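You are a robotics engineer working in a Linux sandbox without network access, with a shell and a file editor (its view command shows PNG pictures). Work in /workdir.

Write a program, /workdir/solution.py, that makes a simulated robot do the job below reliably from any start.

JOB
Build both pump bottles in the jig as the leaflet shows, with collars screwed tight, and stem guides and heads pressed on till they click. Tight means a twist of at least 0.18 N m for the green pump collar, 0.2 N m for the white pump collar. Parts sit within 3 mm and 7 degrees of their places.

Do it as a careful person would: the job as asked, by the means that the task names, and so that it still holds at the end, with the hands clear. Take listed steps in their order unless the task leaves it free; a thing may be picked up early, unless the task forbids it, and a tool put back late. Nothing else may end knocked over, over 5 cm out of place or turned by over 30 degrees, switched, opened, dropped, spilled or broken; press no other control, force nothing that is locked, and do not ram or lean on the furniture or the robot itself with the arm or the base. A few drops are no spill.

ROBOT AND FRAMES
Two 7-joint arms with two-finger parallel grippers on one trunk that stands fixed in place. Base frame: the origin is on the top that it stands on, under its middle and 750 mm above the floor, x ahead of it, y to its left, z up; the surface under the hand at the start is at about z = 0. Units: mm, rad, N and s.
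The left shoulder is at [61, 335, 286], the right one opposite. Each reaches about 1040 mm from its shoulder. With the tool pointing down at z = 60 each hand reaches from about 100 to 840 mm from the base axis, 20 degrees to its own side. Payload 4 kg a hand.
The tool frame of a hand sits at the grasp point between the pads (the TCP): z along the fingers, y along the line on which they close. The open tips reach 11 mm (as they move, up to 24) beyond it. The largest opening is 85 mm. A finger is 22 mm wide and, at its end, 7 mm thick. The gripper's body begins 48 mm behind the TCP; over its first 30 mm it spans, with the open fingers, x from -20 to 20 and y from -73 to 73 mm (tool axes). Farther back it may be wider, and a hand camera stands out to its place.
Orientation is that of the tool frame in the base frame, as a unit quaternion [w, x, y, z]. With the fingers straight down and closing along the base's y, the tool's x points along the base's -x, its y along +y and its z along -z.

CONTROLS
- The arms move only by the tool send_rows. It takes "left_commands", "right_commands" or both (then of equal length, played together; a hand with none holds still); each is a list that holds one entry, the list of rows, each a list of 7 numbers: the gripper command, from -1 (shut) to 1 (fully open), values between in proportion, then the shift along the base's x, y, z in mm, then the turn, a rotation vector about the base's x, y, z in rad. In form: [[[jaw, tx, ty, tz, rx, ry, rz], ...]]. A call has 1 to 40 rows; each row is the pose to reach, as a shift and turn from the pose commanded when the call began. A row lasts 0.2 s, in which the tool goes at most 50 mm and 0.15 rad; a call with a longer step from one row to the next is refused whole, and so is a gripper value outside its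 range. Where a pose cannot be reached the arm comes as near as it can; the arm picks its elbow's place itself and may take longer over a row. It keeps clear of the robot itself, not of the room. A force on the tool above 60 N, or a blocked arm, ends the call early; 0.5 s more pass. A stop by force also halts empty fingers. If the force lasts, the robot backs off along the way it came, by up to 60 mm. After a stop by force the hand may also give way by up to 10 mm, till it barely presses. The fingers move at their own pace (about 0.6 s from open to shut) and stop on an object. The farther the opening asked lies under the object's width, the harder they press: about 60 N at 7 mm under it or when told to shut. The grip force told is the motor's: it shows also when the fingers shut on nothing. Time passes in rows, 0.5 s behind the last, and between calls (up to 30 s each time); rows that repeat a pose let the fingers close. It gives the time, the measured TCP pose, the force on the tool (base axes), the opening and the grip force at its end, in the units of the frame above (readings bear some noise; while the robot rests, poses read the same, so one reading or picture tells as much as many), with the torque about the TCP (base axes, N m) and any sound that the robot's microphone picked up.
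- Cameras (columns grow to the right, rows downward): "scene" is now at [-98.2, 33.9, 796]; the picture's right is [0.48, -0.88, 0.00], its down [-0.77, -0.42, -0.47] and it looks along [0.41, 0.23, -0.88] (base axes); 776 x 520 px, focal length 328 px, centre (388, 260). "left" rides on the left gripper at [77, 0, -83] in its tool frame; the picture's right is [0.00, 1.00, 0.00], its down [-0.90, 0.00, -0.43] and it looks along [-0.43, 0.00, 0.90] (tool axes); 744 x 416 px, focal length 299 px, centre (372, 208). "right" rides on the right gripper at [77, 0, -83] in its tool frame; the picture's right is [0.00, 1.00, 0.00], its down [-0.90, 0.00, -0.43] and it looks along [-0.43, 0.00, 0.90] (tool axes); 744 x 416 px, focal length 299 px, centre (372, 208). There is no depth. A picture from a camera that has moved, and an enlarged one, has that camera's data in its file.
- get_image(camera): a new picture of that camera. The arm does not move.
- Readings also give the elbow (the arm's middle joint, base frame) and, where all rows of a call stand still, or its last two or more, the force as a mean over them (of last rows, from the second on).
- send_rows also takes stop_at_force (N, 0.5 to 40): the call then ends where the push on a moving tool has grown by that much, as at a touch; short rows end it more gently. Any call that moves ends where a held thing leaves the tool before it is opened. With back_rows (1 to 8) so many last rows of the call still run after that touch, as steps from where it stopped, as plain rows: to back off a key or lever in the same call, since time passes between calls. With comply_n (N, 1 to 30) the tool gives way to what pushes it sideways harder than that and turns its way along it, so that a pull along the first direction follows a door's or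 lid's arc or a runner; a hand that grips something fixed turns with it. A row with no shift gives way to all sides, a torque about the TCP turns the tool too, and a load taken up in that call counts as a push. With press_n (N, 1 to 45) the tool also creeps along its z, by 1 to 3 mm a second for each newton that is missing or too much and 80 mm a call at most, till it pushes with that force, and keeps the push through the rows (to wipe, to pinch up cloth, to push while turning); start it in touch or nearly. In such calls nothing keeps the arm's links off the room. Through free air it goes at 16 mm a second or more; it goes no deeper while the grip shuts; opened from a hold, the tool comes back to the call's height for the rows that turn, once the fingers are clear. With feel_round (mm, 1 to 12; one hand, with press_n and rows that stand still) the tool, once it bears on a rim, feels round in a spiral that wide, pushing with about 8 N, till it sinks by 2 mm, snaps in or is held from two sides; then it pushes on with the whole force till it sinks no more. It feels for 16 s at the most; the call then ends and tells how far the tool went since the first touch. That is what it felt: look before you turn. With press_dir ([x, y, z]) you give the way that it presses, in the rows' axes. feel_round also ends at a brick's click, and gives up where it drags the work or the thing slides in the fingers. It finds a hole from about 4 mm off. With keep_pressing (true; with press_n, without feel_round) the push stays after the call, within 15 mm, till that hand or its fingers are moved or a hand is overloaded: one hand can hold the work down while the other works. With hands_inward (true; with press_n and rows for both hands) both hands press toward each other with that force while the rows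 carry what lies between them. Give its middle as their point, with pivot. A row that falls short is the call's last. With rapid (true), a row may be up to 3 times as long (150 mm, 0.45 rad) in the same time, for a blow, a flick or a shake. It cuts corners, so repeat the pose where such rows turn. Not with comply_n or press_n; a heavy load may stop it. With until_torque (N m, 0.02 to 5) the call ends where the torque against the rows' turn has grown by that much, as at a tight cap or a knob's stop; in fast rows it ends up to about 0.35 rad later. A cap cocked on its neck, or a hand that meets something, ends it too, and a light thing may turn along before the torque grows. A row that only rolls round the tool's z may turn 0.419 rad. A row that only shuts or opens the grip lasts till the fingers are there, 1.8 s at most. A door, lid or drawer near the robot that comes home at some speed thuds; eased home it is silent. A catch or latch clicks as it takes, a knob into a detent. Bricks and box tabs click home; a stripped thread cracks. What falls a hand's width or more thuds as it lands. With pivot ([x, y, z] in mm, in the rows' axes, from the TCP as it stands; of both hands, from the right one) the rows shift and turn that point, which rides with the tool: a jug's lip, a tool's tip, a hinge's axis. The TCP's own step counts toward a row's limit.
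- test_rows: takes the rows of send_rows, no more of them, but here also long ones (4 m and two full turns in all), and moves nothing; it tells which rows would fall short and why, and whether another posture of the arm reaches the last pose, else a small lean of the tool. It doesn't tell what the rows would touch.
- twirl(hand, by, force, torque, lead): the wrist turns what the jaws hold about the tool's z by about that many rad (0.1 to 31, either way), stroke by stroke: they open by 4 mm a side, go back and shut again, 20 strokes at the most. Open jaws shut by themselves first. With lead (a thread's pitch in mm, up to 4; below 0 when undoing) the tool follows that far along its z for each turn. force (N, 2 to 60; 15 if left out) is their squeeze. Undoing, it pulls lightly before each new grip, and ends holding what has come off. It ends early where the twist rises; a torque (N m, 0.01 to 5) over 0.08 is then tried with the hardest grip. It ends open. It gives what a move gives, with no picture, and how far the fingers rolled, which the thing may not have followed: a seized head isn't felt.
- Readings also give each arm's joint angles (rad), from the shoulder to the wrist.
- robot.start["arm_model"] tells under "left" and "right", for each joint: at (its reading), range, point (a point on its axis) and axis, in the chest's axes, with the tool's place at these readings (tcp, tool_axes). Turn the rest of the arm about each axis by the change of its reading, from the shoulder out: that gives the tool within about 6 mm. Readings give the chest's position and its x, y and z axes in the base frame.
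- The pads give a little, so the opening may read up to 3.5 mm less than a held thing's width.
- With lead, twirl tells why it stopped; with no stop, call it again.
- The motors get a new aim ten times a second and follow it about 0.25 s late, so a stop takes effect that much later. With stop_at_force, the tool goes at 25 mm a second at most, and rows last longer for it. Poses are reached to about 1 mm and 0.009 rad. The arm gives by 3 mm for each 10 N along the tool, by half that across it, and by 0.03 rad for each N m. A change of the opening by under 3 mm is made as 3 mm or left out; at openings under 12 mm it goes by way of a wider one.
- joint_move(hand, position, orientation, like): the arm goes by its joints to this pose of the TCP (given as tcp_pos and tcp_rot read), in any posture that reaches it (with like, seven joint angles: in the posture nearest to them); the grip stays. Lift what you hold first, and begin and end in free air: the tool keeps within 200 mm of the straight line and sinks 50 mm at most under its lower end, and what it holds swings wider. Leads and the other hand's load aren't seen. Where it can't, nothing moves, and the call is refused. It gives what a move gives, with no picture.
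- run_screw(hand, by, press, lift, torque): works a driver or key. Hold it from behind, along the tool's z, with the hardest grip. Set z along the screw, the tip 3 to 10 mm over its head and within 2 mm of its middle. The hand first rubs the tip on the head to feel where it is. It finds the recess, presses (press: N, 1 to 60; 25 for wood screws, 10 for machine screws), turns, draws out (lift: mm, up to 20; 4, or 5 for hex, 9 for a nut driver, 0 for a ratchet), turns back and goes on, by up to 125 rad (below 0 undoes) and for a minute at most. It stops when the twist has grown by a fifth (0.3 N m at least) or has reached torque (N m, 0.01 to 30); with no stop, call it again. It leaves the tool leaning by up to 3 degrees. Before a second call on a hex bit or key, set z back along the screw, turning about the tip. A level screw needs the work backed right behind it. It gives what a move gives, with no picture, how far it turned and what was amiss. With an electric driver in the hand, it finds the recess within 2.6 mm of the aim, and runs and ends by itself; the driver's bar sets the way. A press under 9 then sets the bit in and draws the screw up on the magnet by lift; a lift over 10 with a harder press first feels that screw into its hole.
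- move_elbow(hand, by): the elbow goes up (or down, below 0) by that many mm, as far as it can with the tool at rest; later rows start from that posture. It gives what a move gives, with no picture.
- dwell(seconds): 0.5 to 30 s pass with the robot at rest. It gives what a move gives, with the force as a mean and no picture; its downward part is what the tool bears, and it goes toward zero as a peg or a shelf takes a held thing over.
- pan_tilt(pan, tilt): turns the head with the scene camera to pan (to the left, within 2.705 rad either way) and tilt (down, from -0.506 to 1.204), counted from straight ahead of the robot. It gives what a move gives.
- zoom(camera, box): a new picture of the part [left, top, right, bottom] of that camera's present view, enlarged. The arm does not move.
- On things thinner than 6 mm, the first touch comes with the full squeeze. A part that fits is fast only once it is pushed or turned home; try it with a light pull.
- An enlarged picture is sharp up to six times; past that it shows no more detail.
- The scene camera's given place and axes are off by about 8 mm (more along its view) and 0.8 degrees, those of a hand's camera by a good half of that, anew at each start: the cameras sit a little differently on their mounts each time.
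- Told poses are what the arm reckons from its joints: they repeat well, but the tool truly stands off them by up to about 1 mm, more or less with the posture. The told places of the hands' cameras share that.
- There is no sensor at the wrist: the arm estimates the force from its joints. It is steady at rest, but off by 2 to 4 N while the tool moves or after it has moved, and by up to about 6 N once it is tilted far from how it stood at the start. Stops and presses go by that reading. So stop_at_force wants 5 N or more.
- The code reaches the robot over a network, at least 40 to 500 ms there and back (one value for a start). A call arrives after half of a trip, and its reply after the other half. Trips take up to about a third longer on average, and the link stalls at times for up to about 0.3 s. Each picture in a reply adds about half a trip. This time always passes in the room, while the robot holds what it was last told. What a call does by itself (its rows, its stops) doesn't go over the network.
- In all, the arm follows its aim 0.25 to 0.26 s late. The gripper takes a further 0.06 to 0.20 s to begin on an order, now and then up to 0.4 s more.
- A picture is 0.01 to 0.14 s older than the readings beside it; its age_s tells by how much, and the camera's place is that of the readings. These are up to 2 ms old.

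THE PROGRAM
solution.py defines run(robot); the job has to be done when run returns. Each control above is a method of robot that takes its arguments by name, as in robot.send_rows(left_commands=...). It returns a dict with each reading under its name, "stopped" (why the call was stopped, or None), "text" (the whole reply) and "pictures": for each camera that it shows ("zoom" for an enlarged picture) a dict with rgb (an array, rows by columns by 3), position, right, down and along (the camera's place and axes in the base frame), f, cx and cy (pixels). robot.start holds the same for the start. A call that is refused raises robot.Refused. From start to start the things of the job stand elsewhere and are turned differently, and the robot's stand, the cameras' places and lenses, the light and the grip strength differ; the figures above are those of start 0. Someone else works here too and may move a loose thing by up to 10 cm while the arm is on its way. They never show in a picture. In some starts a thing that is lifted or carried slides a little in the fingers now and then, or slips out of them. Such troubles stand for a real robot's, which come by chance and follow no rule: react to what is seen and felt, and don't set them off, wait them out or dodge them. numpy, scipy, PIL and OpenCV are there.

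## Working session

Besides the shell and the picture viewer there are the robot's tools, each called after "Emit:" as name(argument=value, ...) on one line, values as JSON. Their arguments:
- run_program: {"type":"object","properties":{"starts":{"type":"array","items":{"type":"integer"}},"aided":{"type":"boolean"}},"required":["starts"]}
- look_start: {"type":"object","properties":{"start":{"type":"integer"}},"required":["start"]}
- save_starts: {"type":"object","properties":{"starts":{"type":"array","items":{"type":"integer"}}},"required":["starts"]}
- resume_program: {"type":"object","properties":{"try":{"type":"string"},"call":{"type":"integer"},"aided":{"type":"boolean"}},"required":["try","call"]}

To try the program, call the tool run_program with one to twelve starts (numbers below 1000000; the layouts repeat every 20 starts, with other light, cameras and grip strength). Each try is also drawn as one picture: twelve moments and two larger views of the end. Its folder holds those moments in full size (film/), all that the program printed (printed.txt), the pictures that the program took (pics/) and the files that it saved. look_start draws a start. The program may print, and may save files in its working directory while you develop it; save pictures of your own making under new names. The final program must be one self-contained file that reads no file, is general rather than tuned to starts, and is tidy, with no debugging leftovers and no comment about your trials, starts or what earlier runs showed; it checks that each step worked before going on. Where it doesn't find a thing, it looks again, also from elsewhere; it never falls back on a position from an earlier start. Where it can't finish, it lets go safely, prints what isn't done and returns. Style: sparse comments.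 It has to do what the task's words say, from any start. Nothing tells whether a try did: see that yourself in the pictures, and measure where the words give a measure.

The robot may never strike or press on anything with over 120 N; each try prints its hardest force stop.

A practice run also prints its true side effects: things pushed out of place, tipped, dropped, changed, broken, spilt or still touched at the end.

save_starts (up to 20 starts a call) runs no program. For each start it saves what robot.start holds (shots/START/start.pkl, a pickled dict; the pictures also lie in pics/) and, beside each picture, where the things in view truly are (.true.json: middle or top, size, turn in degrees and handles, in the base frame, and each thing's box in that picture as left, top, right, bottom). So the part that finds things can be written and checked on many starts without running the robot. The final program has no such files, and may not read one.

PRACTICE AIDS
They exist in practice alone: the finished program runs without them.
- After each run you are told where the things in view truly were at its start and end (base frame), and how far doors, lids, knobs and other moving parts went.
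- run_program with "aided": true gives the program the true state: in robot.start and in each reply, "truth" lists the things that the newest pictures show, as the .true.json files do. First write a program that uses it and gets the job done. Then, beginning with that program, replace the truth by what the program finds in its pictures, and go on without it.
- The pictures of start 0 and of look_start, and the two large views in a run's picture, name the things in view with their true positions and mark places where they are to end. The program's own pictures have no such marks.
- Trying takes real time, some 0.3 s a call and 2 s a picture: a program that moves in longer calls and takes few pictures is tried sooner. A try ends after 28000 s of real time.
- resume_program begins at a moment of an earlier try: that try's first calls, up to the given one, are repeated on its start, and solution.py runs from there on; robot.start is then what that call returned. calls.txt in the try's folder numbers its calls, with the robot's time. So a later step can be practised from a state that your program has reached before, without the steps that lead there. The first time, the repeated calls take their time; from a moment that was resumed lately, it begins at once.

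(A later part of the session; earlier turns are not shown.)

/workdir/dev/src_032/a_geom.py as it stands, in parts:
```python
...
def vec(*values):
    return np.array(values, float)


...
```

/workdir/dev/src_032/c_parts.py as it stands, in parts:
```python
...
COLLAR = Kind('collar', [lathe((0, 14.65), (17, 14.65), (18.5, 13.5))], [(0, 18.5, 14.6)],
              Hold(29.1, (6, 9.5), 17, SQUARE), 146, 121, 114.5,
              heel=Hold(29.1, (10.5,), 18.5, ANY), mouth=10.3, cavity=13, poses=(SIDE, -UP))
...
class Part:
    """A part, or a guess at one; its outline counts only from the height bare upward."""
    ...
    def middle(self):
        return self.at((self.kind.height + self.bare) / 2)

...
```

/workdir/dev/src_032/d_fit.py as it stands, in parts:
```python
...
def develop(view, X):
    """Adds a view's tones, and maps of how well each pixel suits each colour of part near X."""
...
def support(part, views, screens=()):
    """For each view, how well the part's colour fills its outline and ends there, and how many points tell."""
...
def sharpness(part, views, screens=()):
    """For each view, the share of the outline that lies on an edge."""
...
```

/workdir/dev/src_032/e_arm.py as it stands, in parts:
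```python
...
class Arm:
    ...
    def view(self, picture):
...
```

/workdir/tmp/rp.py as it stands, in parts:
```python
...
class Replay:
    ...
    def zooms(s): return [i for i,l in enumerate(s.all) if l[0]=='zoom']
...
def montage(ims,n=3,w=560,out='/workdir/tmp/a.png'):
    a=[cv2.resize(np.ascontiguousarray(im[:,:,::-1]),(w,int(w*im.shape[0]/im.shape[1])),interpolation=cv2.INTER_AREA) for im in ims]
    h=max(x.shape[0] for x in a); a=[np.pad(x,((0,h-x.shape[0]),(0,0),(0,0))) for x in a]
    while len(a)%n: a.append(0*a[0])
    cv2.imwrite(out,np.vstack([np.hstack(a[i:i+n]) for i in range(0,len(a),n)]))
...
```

```bash
cd /workdir && cat tmp/d2.sh; for s in 260 264 268; do echo == $s; grep -A32 -m1 "DROP ball" runs/032_start$s/out.txt | cut -c1-200; done
```

```text
# bash tmp/d2.sh RUN_startN [lines] -> log after each DROP
awk -v N=${2:-14} '/PLAN/{print; next} /DROP/{n=N} n>0 && !/in hand|   gap|TROUBLE $|TEXT.*stopped in row|board \[/{print; n--}' /workdir/runs/$1/out.txt | sed 's/^\[\([0-9]*\) [0-9]*s\]/\1/; s/np.float64//g; s/array//g; s/  */ /g; s/\[ /[/g; s/ \]/]/g' | cut -c1-${3:-200}
== 260
[141 361s] DROP ball [156.43 157.87 160.4 ] [ 0. -0.  1.]
[142 363s]    TEXT send_rows ['heard: thud']
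the ball is not between the fingers
[142 363s] TROUBLE 
[153 383s] board [247.89  71.55] 244.2048289628289 124.54936536432751 2.3373076111563096
[153 383s] ball [149.98  31.12  13.1 ] 0.7747898578643799
[153 383s] ball [147.48  93.64  13.1 ] 0.12316946983337403
[153 383s] strays [(array([55.35, 84.29, -0.  ]), np.float32(0.23)), (array([114.6 , 169.38,  -0.  ]), np.float32(0.22)), (array([ 72.6 , 208.74,  -0.  ]), np.float32(0.21)), (array([347.3, 130.1,   6
[161 402s] board [247.97  70.77] 244.28801223227578 123.72599031877371 2.385941050619555
[161 402s] ball [149.86  31.    13.1 ] 0.8438933372497559
[161 402s] ball [147.48  93.27  13.1 ] 0.17654743194580078
[161 402s] strays [(array([ 55.33, 206.35,   0.  ]), np.float32(0.29)), (array([245.59, -96.73,   0.  ]), np.float32(0.27)), (array([403.87, 111.78,  -0.  ]), np.float32(0.26)), (array([116.2 , 168.78
[170 434s] board [244.7   92.78] 87.0 81.0 180.0
[170 434s] board [ 51.7  332.28] 110.10024455577413 95.5232713185308 173.6598238189727
[170 434s] ball [150.61  32.12  13.1 ] 0.20111007690429689
[170 434s] ball [152.11  94.52  13.1 ] 0.02723636627197265
[170 434s] strays [(array([54.61, 86.28,  0.  ]), np.float32(0.35)), (array([194.7 , 324.78,  32.  ]), np.float32(0.3)), (array([400.94, 117.05,   0.  ]), np.float32(0.27)), (array([385.36, 388.87,  -
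[180 458s] board [247.65  70.97] 244.46474462301646 123.92639887190754 2.4895519899479326
[180 458s] ball [150.03  30.76  13.1 ] 0.7159458637237549
[180 458s] ball [148.63  91.57  13.1 ] 0.17425470352172853
[180 458s] strays [(array([244.37, -97.04,   0.  ]), np.float32(0.3)), (array([  88.77, -127.56,    0.  ]), np.float32(0.3)), (array([55.2 , 83.55, -0.  ]), np.float32(0.22)), (array([-56.58, 144.02, 
[188 484s] board [248.56  70.27] 242.70859543170204 123.24318842931146 2.216811780505862
[188 484s] ball [149.9   31.02  13.1 ] 0.8305387973785401
[188 484s] ball [150.68  90.66  13.1 ] 0.15668692832090417
[188 484s] strays [(array([352.03, 132.08,   6.  ]), np.float32(0.31)), (array([247.11, -97.28,   0.  ]), np.float32(0.28)), (array([402.2 , 111.78,  -0.  ]), np.float32(0.28)), (array([212.39, 205.31
[196 511s] board [248.7   50.78] 243.0 89.0 0.0
[196 511s] board [24.7   0.28] 102.0 53.0 90.0
[196 511s] ball [149.51  30.89  13.1 ] 0.9306359527587891
[196 511s] ball [148.59  89.8   13.1 ] 0.13592046631707086
[196 511s] strays [(array([ 287.43, -240.72,    0.  ]), np.float32(0.44)), (array([ 254.5 , -212.72,    0.  ]), np.float32(0.44)), (array([56.82, 79.28, -0.  ]), np.float32(0.32)), (array([ 194.2 , -2
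[205 540s] board [248.7  450.28] 220.9999542236328 151.9999847412117 180.0
[205 540s] board [ 48.2  318.78] 120.0 117.0 0.0
[205 540s] ball [149.99  31.43  13.1 ] 0.0
== 264
[210 474s] DROP ball [253.35  85.72 133.8 ] [-0. -0.  1.]
[211 475s]    TEXT send_rows ['heard: thud']
the ball is not between the fingers
[211 475s] TROUBLE 
[222 489s] board [353.3   60.52] 244.53088189372525 127.42757181268094 0.716166916704596
[222 489s] ball [254.28  27.74  13.1 ] 0.0
[222 489s] ball [253.8   87.54  13.1 ] 0.06689157485961914
[222 489s] strays [(array([334.13, -50.83,  -0.  ]), np.float32(0.31)), (array([220.4 ,  40.47,  -0.  ]), np.float32(0.23)), (array([454.55, 118.18,   6.  ]), np.float32(0.21)), (array([155.63,  83.95
[230 512s] board [352.9   59.96] 244.9999542236328 127.00000000000092 180.0
[230 512s] ball [255.13  26.65  13.1 ] 0.01827726364135742
[230 512s] ball [255.26  86.34  13.1 ] 0.007136201858520506
[230 512s] strays [(array([344.8, -99.1,   0. ]), np.float32(0.28)), (array([157.09, 205.46,  -0.  ]), np.float32(0.15)), (array([172.47, -91.58,  -0.  ]), np.float32(0.15)), (array([214.9 , 169.61,  
[239 539s] board [ 81.9  329.96] 93.0 47.0 90.0
[239 539s] ball [252.9   24.96  13.1 ] 0.0
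[239 539s] ball [255.22  89.69  13.1 ] 0.07886686325073242
[239 539s] strays [(array([310.41, 286.48,  32.  ]), np.float32(0.19)), (array([157.99,  85.84,  -0.  ]), np.float32(0.18)), (array([249.08, 146.78,  -0.  ]), np.float32(0.17)), (array([439.68, 381.32
[249 566s] board [349.21  60.55] 237.81191150274316 127.39389712958442 0.6585399663089201
[249 566s] ball [251.16  26.56  13.1 ] 0.05093317031860351
[249 566s] ball [251.09  85.74  13.1 ] 0.03415117263793945
[249 566s] strays [(array([169.55, -90.66,   0.  ]), np.float32(0.28)), (array([ 189.22, -128.36,    0.  ]), np.float32(0.24)), (array([155.65, 205.03,  -0.  ]), np.float32(0.22)), (array([344.02, -98
[257 585s] board [352.9   59.46] 245.0 126.0 0.0
[257 585s] ball [256.31  26.34  13.1 ] 0.016680097579956053
[257 585s] ball [256.06  86.23  13.1 ] 0.025141572952270506
[257 585s] strays [(array([463.64, -87.68,  -0.  ]), np.float32(0.24)), (array([347.42, -99.66,  -0.  ]), np.float32(0.18)), (array([534.6, -60.8,  -0. ]), np.float32(0.17)), (array([336.64, -51.99,  
[265 605s] board [353.4   53.04] 244.22484938204892 112.62109775112529 0.47745843082464556
[265 605s] ball [255.42  22.46  13.1 ] 0.05385222434997558
[265 605s] ball [255.15  81.2   13.1 ] 0.10213158925374348
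[265 605s] strays [(array([292.26,  25.24,   6.  ]), np.float32(0.66)), (array([292.28,  85.85,   6.  ]), np.float32(0.54)), (array([156.17,  80.89,  -0.  ]), np.float32(0.26)), (array([253.9 ,  86.96
[265 605s] found ball [292.26  25.24   6.  ] [0. 0. 1.] 0.66
[271 615s] take ball right cost 6.0 slant 0.00 21.8 [292.54  25.47   6.  ] [ 0.28  0.23  0.   -0.    0.    0.  ] 0.29
the ball is not where it was
[271 615s] TROUBLE 
[282 641s] board [353.25  60.39] 244.4781230885634 127.40538764183233 0.6585356149383194
== 268
[270 734s] DROP ball [262.83 137.03 160.6 ] [-0. -0.  1.]
[271 736s]    TEXT send_rows ['heard: thud']
the ball is not between the fingers
[271 736s] TROUBLE 
[281 758s] board [350.8  60.1] 244.0 124.0 0.0
[281 758s] ball [250.3   27.98  13.1 ] 0.15364160537719726
[281 758s] ball [252.09  88.2   13.1 ] 0.12321438789367675
[281 758s] strays [(array([262.29, 137.38,  -0.  ]), np.float32(1.0)), (array([123.3,  70.6,  -0. ]), np.float32(0.22)), (array([ 92.65, -16.01,  -0.  ]), np.float32(0.18)), (array([127.8 ,  38.91,  -
[281 758s] found ball [262.29 137.38  -0.  ] [0. 0. 1.] 1.0
[287 778s] take ball right cost 14.7 slant 0.80 13.0 [262.7  138.17   0.  ] [ 0.4   0.79  0.   -0.   -0.    0.  ] 1.0
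the fingers met something on their way to the ball
[289 782s] TROUBLE 
[298 797s] take ball right cost 18.1 slant 0.80 13.0 [262.59 137.99   0.  ] [-0.11 -0.18 -0.   -0.   -0.    0.  ] 1.0
the fingers met something on their way to the ball
[300 801s] TROUBLE 
[309 816s] take ball right cost 19.5 slant 0.80 13.0 [262.82 138.19   0.  ] [ 0.23  0.2   0.   -0.    0.   -0.  ] 1.0
the fingers met something on their way to the ball
[311 820s] TROUBLE 
[320 843s] take ball right cost 22.0 slant 0.80 13.0 [262.09 138.61   0.  ] [-0.73  0.42  0.    0.    0.   -0.  ] 0.5
the fingers met something on their way to the ball
[322 847s] TROUBLE 
the ball cannot be gripped
[325 852s] TROUBLE 
[335 883s] board [350.59  60.61] 243.0 124.0 0.0
[335 883s] ball [249.86  26.15  13.1 ] 0.19268097877502444
[335 883s] ball [252.12  87.9   13.1 ] 0.1490720748901367
[335 883s] strays [(array([262.44, 137.33,  -0.  ]), np.float32(1.0)), (array([153.48,  83.59,  -0.  ]), np.float32(0.23)), (array([221.07,  93.11,   0.  ]), np.float32(0.2)), (array([123.24,  70.61, 
[335 883s] found ball [262.44 137.33  -0.  ] [0. 0. 1.] 0.85
[342 906s] take ball left cost 20.7 slant 0.80 13.0 [263.48 136.67   0.  ] [ 1.04 -0.66  0.    0.   -0.    0.  ] 0.5
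the fingers met something on their way to the ball
[344 910s] TROUBLE 
Stopped: the ball will not go into the brown pump.
Not done on the blue bottle: spring, piston, collar, guide, head, tightening the collar.
```

```bash
cd /workdir; cat tmp/tr.py; python3 -m tmp.tr ball 032_start260 032_start264 032_start266 032_start261 032_start262 032_start263 032_start265 032_start267 032_start269 032_start271 | cut -c1-400; tail -25 runs/032_start260/out.txt | cut -c1-130
```

```text
from tmp.rp import *
# python3 -m tmp.tr name RUN... : true places over time
name=sys.argv[1]
for run in sys.argv[2:]:
    r=Replay(run); seen={}
    for i,l in enumerate(r.all):
        if not isinstance(l[2],str):
            for t in l[2].get('truth') or []:
                if name in t['name']: seen.setdefault((t['name'],tuple(np.round(vec(*t['centre'])/4)),),[t['centre'],t.get('tilt'),t.get('yaw')]).append(i)
    print(run)
    for k,v in seen.items():
        if v[0][2]<135 or len(v)>8: print('  ',k[0],np.round(v[0],1),v[1] and round(v[1]),v[2] and round(v[2]),'calls',v[3],'-',v[-1],'n',len(v)-3)
032_start260
   valve ball [146.  90.  17.] 0 3 calls 13 - 136 n 25
   valve ball [149.  30.  17.] 0 3 calls 13 - 234 n 75
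   valve ball [146.  91.  18.] 2 3 calls 137 - 137 n 1
   valve ball [146.  91.  43.] 2 3 calls 138 - 138 n 1
   valve ball [ 137. -233.    5.] 53 -11 calls 141 - 141 n 1
   valve ball [ 105. -302.    5.] 84 134 calls 142 - 417 n 11
   valve ball [149.  31.  42.] 0 2 calls 235 - 235 n 1
   valve ball [178. 298.  89.] 19 16 calls 242 - 432 n 16
032_start264
   valve ball [252.  85.  17.] 0 0.0 calls 0 - 206 n 207
   valve ball [252.  25.  17.] 0 0.0 calls 0 - 185 n 186
   valve ball [252.  24.  43.] 0 0.0 calls 186 - 186 n 1
   valve ball [278. 297.  89.] 15 16 calls 193 - 344 n 152
   valve ball [253.  85.  42.] 0 0.0 calls 207 - 207 n 1
   valve ball [202.  32.   5.] 121 -158 calls 210 - 210 n 1
   valve ball [ 93. -84.   5.] 97 -168 calls 211 - 211 n 1
   valve ball [  45. -135.    5.] 94 111 calls 212 - 344 n 133
032_start266
   valve ball [252.  85.  17.] 0 0.0 calls 0 - 245 n 246
   valve ball [252.  25.  17.] 0 0.0 calls 0 - 160 n 161
   valve ball [252.  24.  42.] 0 0.0 calls 161 - 161 n 1
   valve ball [ 92. 128.   5.] 81 -86 calls 164 - 164 n 1
   valve ball [-61.  67.   3.] 131 -122 calls 165 - 165 n 1
   valve ball [-111.   51. -733.] 71 -74 calls 166 - 166 n 1
   valve ball [-111.   51. -745.] 71 -74 calls 167 - 331 n 165
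   valve ball [252.  84.  42.] 2 -1 calls 246 - 246 n 1
   valve ball [279. 298.  89.] 36 44 calls 253 - 331 n 79
032_start261
   valve ball [240.  88.  17.] 0 -1 calls 0 - 332 n 333
   valve ball [240.  28.  17.] 0 -1 calls 0 - 311 n 312
   valve ball [240.  28.  43.] 0 -1 calls 312 - 312 n 1
   valve ball [278. 297.  89.] 3 60 calls 319 - 910 n 518
   valve ball [241.  89.  42.] 0 -1 calls 333 - 333 n 1
   valve ball [266. 167.  37.] 0 -1 calls 336 - 462 n 127
   valve ball [267. 167.  61.] 0 -1 calls 463 - 463 n 1
   valve ball [277. 204.  89.] 31 5 calls 471 - 520 n 49
   valve ball [278. 205.  89.] 31 5 calls 521 - 855 n 296
   valve ball [277. 297.  89.] 8 57 calls 609 - 668 n 52
   valve ball [279. 202.  89.] 28 9 calls 709 - 910 n 73
032_start262
   valve ball [252.  85.  17.] 0 0.0 calls 0 - 242 n 243
   valve ball [252.  25.  17.] 0 0.0 calls 0 - 286 n 287
   valve ball [252.  85.  42.] 0 0.0 calls 243 - 243 n 1
   valve ball [252.  85.  67.] 0 0.0 calls 245 - 245 n 1
   valve ball [302. -37.   5.] 67 13 calls 246 - 246 n 1
   valve ball [316. -71.   5.] 40 5 calls 247 - 266 n 20
   valve ball [316. -71.  29.] 40 5 calls 267 - 267 n 1
   valve ball [279. 297.  89.] 48 82 calls 274 - 708 n 343
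   valve ball [253.  25.  43.] 0 0.0 calls 287 - 287 n 1
   valve ball [278. 203.  89.] 2 29 calls 294 - 708 n 380
   valve ball [279. 299.  89.] 76 39 calls 449 - 675 n 92
   valve ball [277. 203.  89.] 4 30 calls 528 - 562 n 27
   valve ball [277. 202.  89.] 4 30 calls 529 - 536 n 8
032_start263
   valve ball [202. 135.  17.] 0 0.0 calls 6 - 162 n 38
   valve ball [202.  75.  17.] 0 0.0 calls 8 - 182 n 31
   valve ball [202. 135.  43.] 0 0.0 calls 163 - 163 n 1
   valve ball [228. 347.  89.] 3 -45 calls 170 - 286 n 22
   valve ball [202.  75.  42.] 0 0.0 calls 183 - 183 n 1
   valve ball [228. 252.  89.] 8 -14 calls 190 - 311 n 17
   valve ball [229. 346.  89.] 3 -45 calls 287 - 289 n 3
032_start265
   valve ball [197.   1.  17.] 0 -4 calls 7 - 245 n 87
   valve ball [193. -59.  17.] 0 -4 calls 14 - 326 n 75
032_start267
   valve ball [202.  85.  17.] 0 0.0 calls 12 - 141 n 48
   valve ball [202.  25.  17.] 0 0.0 calls 12 - 161 n 30
   valve ball [202.  86.  42.] 0 0.0 calls 142 - 142 n 1
   valve ball [228. 297.  89.] 22 -23 calls 149 - 320 n 22
   valve ball [202.  25.  43.] 0 0.0 calls 162 - 162 n 1
   valve ball [212.  95.  11.] 0 0.0 calls 165 - 226 n 44
   valve ball [212.  95.  36.] 2 0.0 calls 227 - 227 n 1
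   valve ball [227. 203.  89.] 9 14 calls 234 - 338 n 12
   valve ball [227. 202.  89.] 9 14 calls 339 - 341 n 3
032_start269
   valve ball [252.  85.  17.] 0 0.0 calls 0 - 172 n 173
   valve ball [252.  25.  17.] 0 0.0 calls 0 - 151 n 152
   valve ball [252.  25.  42.] 0 0.0 calls 152 - 152 n 1
   valve ball [278. 297.  89.] 0 15 calls 159 - 836 n 656
   valve ball [252.  85.  43.] 0 0.0 calls 173 - 173 n 1
   valve ball [262. 130.   5.] 0 0.0 calls 176 - 196 n 21
   valve ball [262. 130.  29.] 0 0.0 calls 197 - 197 n 1
   valve ball [278. 202.  89.] 15 17 calls 204 - 836 n 366
   valve ball [277. 202.  89.] 15 17 calls 285 - 578 n 266
   valve ball [277. 296.  89.] 0 13 calls 357 - 442 n 22
   valve ball [278. 203.  89.] 15 11 calls 830 - 830 n 1
032_start271
   valve ball [252.  85.  17.] 0 0.0 calls 0 - 386 n 386
   valve ball [252.  25.  17.] 0 0.0 calls 0 - 406 n 406
   valve ball [252.  86.  43.] 5 0.0 calls 387 - 387 n 1
   valve ball [279. 298.  89.] 15 -27 calls 394 - 771 n 378
   valve ball [252.  26.  43.] 1 1 calls 407 - 407 n 1
   valve ball [265. 117.  11.] 1 1 calls 410 - 429 n 20
   valve ball [265. 117.  35.] 1 1 calls 430 - 430 n 1
   valve ball [278. 204.  89.] 12 30 calls 437 - 771 n 335
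[460 1164s] ball [149.07  88.32  13.1 ] 0.1491954450254087
[460 1164s] strays [(array([ 287.88, -241.95,   -0.  ]), np.float32(0.55)), (array([ 198.78, -213.88,   -0.  ]), np.float32(0.31))
[469 1193s] board [248.7  450.28] 221.0 152.0 0.0
[469 1193s] board [ 47.7  318.78] 119.0 117.0 0.0
[469 1193s] ball [150.13  31.41  13.1 ] 0.0
[469 1193s] ball [147.75  91.36  13.1 ] 0.0
[469 1193s] strays [(array([193.2 , 326.08,  32.  ]), np.float32(0.29)), (array([282.7 , 340.78,  -0.  ]), np.float32(0.2)), (arra
[474 1202s] refused it found no way there; nothing moved
[475 1202s] refused it found no way there; nothing moved
[477 1206s] refused it found no way there; nothing moved
[478 1206s] refused it found no way there; nothing moved
[480 1209s] refused it found no way there; nothing moved
[481 1209s] refused it found no way there; nothing moved
[482 1209s] refused it found no way there; nothing moved
[484 1211s] refused it found no way there; nothing moved
[489 1225s] board [197.2  420.78] 118.0 89.0 0.0
[489 1225s] board [ 58.3  330.08] 97.49256381899465 94.3620959462428 26.56503513553278
[489 1225s] board [-154.8   281.78] 443.0 94.0 90.0
[489 1225s] ball [150.13  31.41  13.1 ] 0.0
[489 1225s] ball [152.75  91.26  13.1 ] 0.0
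[489 1225s] strays [(array([147.2 , 289.75,  32.  ]), np.float32(0.15)), (array([115.7 , 171.78,  -0.  ]), np.float32(0.15)), (arr
Stopped: the ball cannot be found.
Not done on the blue bottle: spring, piston, collar, guide, head, tightening the collar.
Not done on the brown bottle: ball, spring, piston, collar, guide, head, tightening the collar.
[492 1233s] cpu 154
```

```bash
cd /workdir && grep -h -E "PLAN" runs/032_*/out.txt | cut -c1-120; bash tmp/d2.sh 032_start265 90 170
```

```text
[50 182s] PLAN [(2, 'ball', 0), (3, 'spring', 1), (4, 'piston', 1)]
[97 302s] PLAN [(0, 'bottle', 1), (2, 'ball', 1), (6, 'guide', 1)]
[67 196s] PLAN [(0, 'bottle', 0), (1, 'chamber', 0), (2, 'ball', 0)]
[49 155s] PLAN [(1, 'chamber', 0), (3, 'spring', 0)]
[67 202s] PLAN [(0, 'bottle', 0), (2, 'ball', 1), (6, 'guide', 1)]
[50 195s] PLAN [(0, 'bottle', 0), (2, 'ball', 1), (3, 'spring', 1)]
[49 158s] PLAN [(1, 'chamber', 1), (2, 'ball', 0), (5, 'collar', 1)]
[50 164s] PLAN [(2, 'ball', 1), (5, 'collar', 1), (7, 'head', 0)]
[65 219s] PLAN [(0, 'bottle', 1), (1, 'chamber', 0), (2, 'ball', 1)]
[67 196s] PLAN [(2, 'ball', 1), (5, 'collar', 0), (7, 'head', 1)]
[64 254s] PLAN [(0, 'bottle', 0), (2, 'ball', 1), (4, 'piston', 1)]
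[101 294s] PLAN [(1, 'chamber', 1), (2, 'ball', 1), (3, 'spring', 1)]
50 PLAN [(0, 'bottle', 0), (2, 'ball', 1), (3, 'spring', 1)]
51 DROP blue bottle [197.85 280.42 163.96] [-0.18 -0.01 0.98]
52 TEXT send_rows ['heard: thud']
the blue bottle is not between the fingers
63 found blue bottle [183.3 280.84 5.15] [-0.2 -0.01 0.98] 0.75
65 refused it found no way there; nothing moved
67 refused it found no way there; nothing moved
68 refused it found no way there; nothing moved
70 refused it found no way there; nothing moved
71 refused it found no way there; nothing moved
73 refused it found no way there; nothing moved
the left arm finds no free way
78 refused it found no way there; nothing moved
80 refused it found no way there; nothing moved
81 refused it found no way there; nothing moved
83 refused it found no way there; nothing moved
84 refused it found no way there; nothing moved
86 refused it found no way there; nothing moved
the right arm finds no free way
95 take blue bottle right cost 3.0 slant 1.08 37.0 [182.93 282.39 4.24] [-0.3 0.91 -0.91 0.01 0. 0.] 0.6
105 sight [0. 0. 0.] 0.0 [227.66 196.69] [0, 0]
108 felt [0. 0.] [-0.57 0.45] 7.4 [2.9 1.9 4.6]
114 check blue bottle [1.15 -0.78 -1.71 -0.01 0. 0.] 0.89 fill 0.41
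121 take brown bottle right cost 1.4 slant 0.50 37.0 [206.7 397.63 6.12] [0.64 -0.98 -0.01 0. 0. -0.] 0.82
128 sight [0.1 -0.3 0.] 1.0 [227.63 102.39] [125]
131 felt [0. 0.] [-0.22 0.18] 7.6 [0.2 -1.5 3.9]
136 check brown bottle [-0.28 -0.38 -3.07 0. -0. 0.] 0.89 fill 1.0
142 take chamber right cost 1.4 slant 0.25 32.6 [370.31 314.22 15.] [0.23 -0.78 -0. -0. 0. -0.] 0.92
149 sight [0.8 -0.6 0.] 0.89 [228.46 196.09] [85]
152 felt [0. 0.] [-0.27 0.37] 56.4 [0.4 -0.1 0.6]
153 wobbled [-0.1 1.23 34.35] [1.6 -2.3 8.4]
159 check chamber [0.3 0.19 -0.93 0.02 -0. 0.] 0.87 fill 1.0
165 take chamber right cost 2.0 slant 0.50 32.6 [364.77 383.96 15.] [0.45 -0.93 -0.01 0. -0. -0.] 0.84
172 sight [-0.1 0.1 0.] 0.86 [227.53 102.49] [83]
175 felt [0. 0.] [-0.16 0.13] 56.1 [0.6 -2. 0.8]
176 wobbled [0.36 0.88 34.56] [0.2 1.9 6.8]
180 felt [0.33 -0.56] [0.36 -1.28] 56.7 [1.6 0.5 0.9]
181 wobbled [0.56 -0.21 56.18] [3. -0.2 9.1]
184 felt [0.54 0.2] [0.31 -0.34] 56.7 [2.5 0.6 2.2]
185 wobbled [0.72 -0.56 56.18] [0.2 0. 7.6]
188 felt [-0.41 1.03] [0.03 0.64] 56.4 [0.4 0. 0.5]
189 wobbled [-0.76 1.53 55.85] [3.1 -2.7 7.2]
192 felt [-1.02 1.05] [-0.96 1.23] 56.1 [2.6 -2.3 -0.7]
193 wobbled [-0.96 0.87 55.7] [2.6 0.1 8.8]
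196 felt [-0.78 -0.28] [-0.27 -0.21] 56.0 [2. 0.5 0.8]
197 wobbled [0.15 0.33 55.51] [1.9 -1.5 8.2]
200 felt [0.9 0.43] [-0.03 0.37] 55.7 [0.5 -0.1 0.6]
201 wobbled [-0.75 -0.48 55.52] [1.2 -2. 6.9]
205 sight [0.2 0.2 0.] 0.79 [227.79 102.63] [84]
208 felt [0. 0.] [-0.15 0.04] 14.3 [0.8 1.1 1.3]
213 check chamber [-0.32 3.18 -2.38 -0. -0. 0.] 0.55 fill 0.11
the chamber has not stayed in its place
223 check chamber [-2.14 -1. -0.02 0.02 0. 0.] 0.43 fill 0.19
232 found chamber [188.67 36.26 7.85] [1. 0.07 0.04] 0.77
238 take chamber left cost 5.8 slant 1.08 32.6 [188.6 36.56 7.86] [-0.08 0.36 0. -0. 0. 0.] 0.88
244 refused it found no way there; nothing moved
250 sight [0. 0. 0.] 0.0 [227.67 102.51] [0, 0]
the left hand did not get through (it fell short)
261 set down chamber [387.95 252.68 14.23] [387.88 252.95 12.] [-0. -1. 0.]
269 take chamber left cost 2.9 slant 1.08 32.6 [388.08 254.33 9.72] [-1.72 1.73 0.54 -0.04 -0. -0.03] 0.98
280 sight [0. 0. 0.] 0.0 [227.67 102.51] [0, 0]
the left hand did not get through (it fell short)
290 sight [0. 0. 0.] 0.0 [227.67 102.51] [0, 0]
the left hand did not get through (it fell short)
301 set down chamber [387.33 253.39 18.2] [387.88 252.95 14.45] [-0. -1. 0.]
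309 take chamber left cost 4.2 slant 1.08 32.6 [389.32 256.54 8.59] [1.12 3.19 -1.46 -0.03 0. -0.01] 0.9
319 sight [0.5 -0.7 0.] 0.9 [228.17 101.81] [10, 0]
the left hand did not get through (it fell short)
329 sight [0.2 -1.1 0.] 0.94 [227.87 101.41] [9, 0]
the left hand did not get through (it fell short)
340 set down chamber [419.42 244.86 11.98] [419.38 244.51 12.] [-0.5 -0.87 0.]
349 take chamber right cost 5.3 slant 1.57 32.6 [420.44 245.3 11.83] [0.73 0.6 0.19 -0. 0. -0.01] 0.98
354 hand over chamber right 0.5 [349.99 -14.49 332.72] [-0.26 0.9 -0.35] [-0. -0.36 -0.93] [0. 0. 141.66]
360 forces [3. -2.6 1.] [-1.7 1.6 -1.4] 18.9
365 sight [-1.1 -0.6 0.] 0.64 [226.57 101.91] [79]
the left hand did not get through (it fell short)
Stopped: the chamber will not go into the brown pump.
Not done on the blue bottle: ball, spring, piston, collar, guide, head, tightening the collar.
Not done on the brown bottle: chamber, ball, spring, piston, collar, guide, head, tightening the collar.
375 set down chamber [409.53 122.62 0.4] [409.12 122.22 1.17] [-0.34 -0.19 0.92]
376 TEXT send_rows ['heard: thud']
378 cpu 98
```

```bash
cd /workdir && awk '/DROP white collar/{p=1} p' runs/032_start271/out.txt | grep -v "TROUBLE $" | cut -c1-170 | head -70;  python3 -m tmp.tr "white pump collar" 032_start271 032_start267| cut -c1-200
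```

```text
032_start271
   white pump collar [294. 129.  13.] 18 -9 calls 0 - 62 n 63
   white pump collar [294. 129.  38.] 18 -9 calls 63 - 63 n 1
   white pump collar [417. 250.  38.] 0 -21 calls 68 - 68 n 1
   white pump collar [418. 251.   9.] 0 -21 calls 69 - 771 n 702
032_start267
   white pump collar [322.  85.  15.] 0 0.0 calls 0 - 505 n 505
   white pump collar [322.  85.  40.] 0 0.0 calls 506 - 506 n 1
   white pump collar [240. 148.  15.] 90 6 calls 509 - 509 n 1
   white pump collar [223. 146.  15.] 90 6 calls 510 - 529 n 20
   white pump collar [223. 146.  40.] 90 6 calls 530 - 530 n 1
   white pump collar [346.  -9. 344.] 124 -39 calls 532 - 540 n 9
   white pump collar [184. 213. 196.] 180 -86 calls 541 - 666 n 7
   white pump collar [227. 202. 153.] 172 -86 calls 545 - 583 n 18
   white pump collar [227. 202. 142.] 172 -86 calls 547 - 1062 n 47
   white pump collar [227. 203. 151.] 172 -86 calls 550 - 1002 n 23
   white pump collar [227. 202. 141.] 172 -86 calls 551 - 1061 n 41
   white pump collar [226. 203. 142.] 172 -86 calls 557 - 1070 n 21
   white pump collar [226. 202. 142.] 172 -86 calls 562 - 1010 n 12
   white pump collar [227. 203. 142.] 172 -87 calls 585 - 1064 n 84
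   white pump collar [230. 202. 142.] 173 -87 calls 596 - 932 n 19
   white pump collar [227. 203. 141.] 175 -87 calls 610 - 1053 n 45
   white pump collar [225. 203. 141.] 176 -88 calls 647 - 1069 n 7
   white pump collar [230. 201. 141.] 177 -88 calls 652 - 931 n 12
   white pump collar [230. 203. 140.] 177 -88 calls 660 - 1056 n 29
   white pump collar [230. 203. 142.] 177 -88 calls 661 - 936 n 41
   white pump collar [368. 190.  39.] 177 -103 calls 670 - 670 n 1
   white pump collar [368. 190.  10.] 177 -103 calls 671 - 682 n 2
   white pump collar [368. 190.  34.] 180 -103 calls 683 - 1079 n 2
   white pump collar [228. 206. 142.] 179 -87 calls 782 - 1066 n 6
   white pump collar [368. 190.  37.] 169 -174 calls 819 - 819 n 1
   white pump collar [368. 189.  12.] 169 -174 calls 820 - 820 n 1
   white pump collar [368. 188.   9.] 180 -173 calls 831 - 831 n 1
   white pump collar [368. 189.  34.] 180 -173 calls 832 - 832 n 1
   white pump collar [261. 235. 191.] 175 173 calls 953 - 1075 n 8
   white pump collar [369. 192.  12.] 170 -168 calls 1080 - 1082 n 3
   white pump collar [369. -89.  36.] 170 -169 calls 1087 - 1087 n 1
   white pump collar [369. -88.  11.] 170 -169 calls 1088 - 1088 n 1
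   white pump collar [368. -90.   9.] 180 -169 calls 1089 - 1091 n 3
```

```bash
cd /workdir && tail -42 runs/032_start271/out.txt | grep -v "TROUBLE $" | cut -c1-170; echo; awk '/DROP white collar/{p=1} p' runs/032_start267/out.txt | cut -c1-170 | head -24; python3 -m tmp.tr "brown bottle" 032_start265 | cut -c1-120 | head -20;  python3 -m tmp.tr "chamber" 032_start265 | cut -c1-120 | head -24
```

```text
[551 1203s]    bore spring 0.6
[557 1226s] take piston left cost 0.3 slant 0.00 21.0 [388.37   0.45   6.  ] [-0.2   0.76 -0.    0.   -0.   -0.  ] 0.92
[560 1232s]    gap 7.6 46.4 [ 0.25  0.09 28.5 ]
[564 1238s]    in hand False [ 0.  -0.5  0. ] 0.88 [-0.16 -0.04 -0.08 -0.   -0.   -0.  ]
[564 1238s]    sight [-0.8 -0.2  0. ] 0.95 [278.81 297.14] [80]
[567 1247s]    felt [0. 0.] [ 1.02 -0.04] 113.4 [ 0.8 -0.5  1.7]
[572 1251s]    check piston [ 0.3  -0.38  0.03 -0.01 -0.    0.  ] 0.87 fill 0.96
[578 1267s] take piston left cost 0.3 slant 0.00 21.0 [446.85 -24.59   0.01] [-0.8   0.19  0.    0.    0.    0.  ] 0.94
[581 1272s]    gap 7.9 46.5 [-0.09  0.16 28.99]
[585 1279s]    in hand False [-0.5   0.   -0.03] 0.87 [-0.22  0.17 -0.12  0.   -0.   -0.  ]
[585 1279s]    sight [-0.9 -0.1  0. ] 0.94 [277.7  203.38] [83]
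[588 1288s]    felt [0. 0.] [0.36 0.34] 113.4 [0.7 0.2 5. ]
[594 1292s]    check piston [-0.04  0.04 -0.89  0.   -0.    0.  ] 0.88 fill 1.0
[600 1301s] take green collar left cost 2.3 slant 0.00 36.1 [302.43  44.67   5.99] [-0.18  0.26  0.01  0.   -0.    0.  ] 0.97
[603 1306s]    gap 28.4 46.7 [ 0.18 -0.04 23.96]
[607 1313s]    in hand False [ 0.5 -0.5  0. ] 0.87 [ 0.39 -0.06 -0.36  0.   -0.01 -0.  ]
[607 1313s]    sight [-0.2 -0.3  0. ] 0.91 [278.61 296.84] [94]
[610 1321s]    felt [0. 0.] [0.56 0.07] 121.6 [ 0.1 -0.5  3.5]
[615 1325s]    check green collar [ 0.27 -0.51  0.54  0.01  0.    0.  ] 0.95 fill 0.95
[615 1325s] screw plan 3.1 left [0.21 0.77 0.61] [ 0.64  0.5   0.    2.13 -0.53  1.34 -0.32] [ 0.04 -0.19  0.98] [ 1.18  0.8   0.    1.    0.12  1.18 -0.62] 0.98
[619 1348s]    hold 56.5 28.5 [1.5 0.4 1.1]
[622 1357s]    sight [ 0.5 -0.7  0. ] 0.91 [279.11 296.14] [145]
[626 1364s]    stroke 0.98 0.98 [-3.09  1.2  -0.78] 28.4 17.9 [-1.4 -0.2  7.9] False
[632 1373s]    stroke 0.98 1.96 [-3.19  1.2  -3.96] 28.8 18.9 [-3.5 -2.1  9.2] False
[638 1383s]    stroke 0.98 2.94 [-3.39  0.9  -4.53] 29.2 18.4 [-1.1 -0.3  8.6] False
[644 1392s]    stroke 0.98 3.92 [-3.09  1.1  -4.81] 29.2 17.7 [-1.4  0.9  7.4] False
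[649 1401s]    stroke 0.98 4.9 [-3.49  1.1  -3.58] 29.2 17.2 [-2.  -1.7  6.4] False
[656 1411s]    stroke 0.98 5.88 [-3.29  0.9  -4.86] 29.2 17.9 [-2.6 -1.4  7.4] False
[662 1420s]    stroke 0.98 6.86 [-3.39  1.   -3.74] 28.8 18.1 [-2.9 -2.1  8.3] False
[667 1429s]    stroke 0.97 7.84 [-3.09  0.7  -3.81] 28.4 18.1 [-3.1  1.2  5.3] False
[672 1437s]    stroke 0.98 8.82 [-2.89  1.3  -2.79] 28.4 17.8 [-1.4  0.3  8.3] False
[678 1446s]    stroke 0.61 9.43 [-2.19  0.2  -4.27] 28.8 17.8 [-1.4  1.4  1.6] True
[680 1449s]    twist [0.02 0.15] 0.02
[683 1455s]    stroke 0.9 10.32 [-2.39  2.   -1.98] 28.8 16.7 [-1.2  0.9  2. ] True
[685 1458s]    twist [0.35 0.49] 0.35
[697 1480s] take white collar left cost 0.4 slant 0.00 42.1 [417.78 250.88   0.04] [-0.83  0.54  0.01  0.    0.    0.  ] 0.38
the white collar is not where it was
Stopped: the white collar cannot be found.
Not done on the blue bottle: guide, head.
Not done on the brown bottle: collar, guide, head, tightening the collar.
[772 1742s] cpu 335

[509 1002s] DROP white collar [273.3  144.58 186.02] [ 0. -0.  1.]
[510 1003s]    TEXT send_rows ['heard: thud']
the white collar is not between the fingers
[510 1003s] TROUBLE 
[521 1026s] found white collar [223.75 135.53  14.7 ] [-0.09  1.   -0.  ] 0.74
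[527 1070s] take white collar right cost 7.5 slant 1.82 42.1 [223.84 136.22  14.72] [-0.09  0.67  0.01 -0.    0.    0.02] 0.71
[530 1076s]    gap 28.4 51.4 [-11.51  -0.04  21.13]
[532 1080s] hand over white collar right 1.2 [349.97 -33.01 347.41] [-0.28  0.73 -0.63] [-0.19 -0.84 -0.51] [ 3.58  0.96 30.45]
[538 1094s]    gap 28.8 51.8 [ 0.62 -0.12 21.76]
[538 1094s]    forces [-0.6 -1.8 -1.5] [-0.7  2.9  0.4] 28.4
[543 1104s]    in hand True [ 0.    0.   -0.12] 0.72 [ 0.27  0.04 -1.09  0.   -0.14 -0.  ]
[543 1104s]    sight [0.3 0.6 0. ] 0.79 [226.83 202.07] [108]
[546 1109s]    felt [0. 0.] [ 0.22 -0.44] 144.2 [-0.3  0.8  2.1]
[547 1112s]    wobbled [ -0.68  -0.21 140.66] [0.3 1.1 1.3]
[551 1119s]    felt [-0.61  0.47] [0.54 0.68] 142.0 [ 0.7  1.3 -0.1]
[552 1122s]    wobbled [  0.46   0.27 132.36] [-0.8  0.2  6.1]
[556 1127s]    felt [-0.96  0.33] [-0.59  0.7 ] 140.8 [0.3 0.5 1.1]
[557 1130s]    wobbled [ -0.96   0.38 132.26] [0.1 1.  7.2]
[561 1135s]    felt [-1.19 -0.29] [-1.38 -0.33] 140.7 [-0.2  0.4  1.5]
[562 1138s]    wobbled [ -0.97  -0.08 132.16] [-0.3  2.1  5.9]
[566 1143s]    felt [ 0.69 -0.27] [ 0.12 -0.47] 143.7 [-1.1  0.1  1.1]
[567 1146s]    wobbled [  0.32  -0.41 143.46] [-0.9  1.6  7.1]
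[570 1149s]    felt [ 1.08 -0.23] [0.94 0.28] 143.7 [-0.3  0.7  1. ]
[571 1152s]    wobbled [  1.13   0.32 143.46] [0.  1.4 6.8]
032_start265
   empty brown bottle [207. 398.  67.] 0 91 calls 0 - 123 n 112
   empty brown bottle [207. 397.  93.] 0 91 calls 124 - 124 n 1
   empty brown bottle [227. 102.  97.] 0 106 calls 129 - 129 n 1
   empty brown bottle [228. 103.  69.] 0 107 calls 130 - 205 n 63
   empty brown bottle [226. 104.  69.] 1 106 calls 189 - 201 n 11
   empty brown bottle [226. 105.  70.] 2 106 calls 191 - 193 n 2
   empty brown bottle [212. 129.  71.] 46 99 calls 206 - 206 n 1
   empty brown bottle [212. 130.  61.] 77 69 calls 207 - 250 n 43
   empty brown bottle [210. 131.  64.] 64 90 calls 251 - 377 n 127
032_start265
   pump chamber [365. 385.  78.] 0 5 calls 0 - 167 n 156
   pump chamber [371. 315.  78.] 0 5 calls 0 - 143 n 132
   chamber board [293. 344.  64.] 0 -85 calls 6 - 353 n 119
   pump chamber [370. 315.  78.] 0 5 calls 144 - 144 n 1
   pump chamber [370. 315. 103.] 0 5 calls 145 - 145 n 1
   pump chamber [228. 197. 133.] 0 49 calls 150 - 150 n 1
   pump chamber [228. 197. 119.] 0 49 calls 151 - 151 n 1
   pump chamber [228. 198.  97.] 0 49 calls 152 - 152 n 1
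   pump chamber [228. 197.  80.] 0 49 calls 153 - 205 n 53
   pump chamber [365. 385. 103.] 1 5 calls 168 - 168 n 1
   pump chamber [227. 103. 133.] 1 35 calls 173 - 173 n 1
   pump chamber [227. 104. 119.] 1 35 calls 174 - 174 n 1
   pump chamber [227. 104.  97.] 1 35 calls 175 - 176 n 2
   pump chamber [226. 105. 122.] 3 35 calls 177 - 198 n 18
   pump chamber [224. 107. 119.] 4 36 calls 188 - 201 n 7
   pump chamber [228. 198.  80.] 0 48 calls 206 - 377 n 171
   pump chamber [203. 147. 110.] 61 37 calls 207 - 207 n 1
   pump chamber [251.  41.  10.] 89 97 calls 208 - 240 n 33
   pump chamber [251.  42.  35.] 89 97 calls 241 - 241 n 1
   pump chamber [227. 102. 214.] 1 24 calls 250 - 369 n 6
   pump chamber [226. 100. 142.] 2 26 calls 251 - 322 n 6
   pump chamber [388. 190.  41.] 92 -92 calls 259 - 259 n 1
   pump chamber [388. 189.  17.] 95 -87 calls 260 - 260 n 1
```

```bash
cd /workdir
cat > tmp/k4.py <<'E'
from tmp.rp import *
r=Replay('032_start271')
Z=[z for z in r.zooms() if z<698][-2:]
p=Part(COLLAR,'white',vec(417.8,250.9,0))
ims=[]
Z2=[z for z in r.zooms() if z>698][:4]
for z in Z+Z2:
    v=develop(r.view(z),p.middle())
    ims+=[v.rgb,np.uint8(np.repeat(v.maps['white'][...,None],3,2)*255)]
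    print(z,support(p,[v]),sharpness(p,[v]),v.cast, v.side)
montage(ims,4,400)
E
python3 -m tmp.k4
```

```text
693 (array([0.3]), array([74.])) [1.] [ 0.    0.1  -0.18] left
696 (array([0.12]), array([74.])) [0.99] [ 0.    0.1  -0.18] left
701 (array([0.1]), array([76.])) [0.99] [ 0.    0.1  -0.18] left
703 (array([0.01]), array([76.])) [1.] [ 0.    0.1  -0.18] left
705 (array([0.06]), array([76.])) [1.] [ 0.    0.1  -0.18] left
707 (array([0.12]), array([76.])) [0.99] [ 0.    0.1  -0.18] left
```

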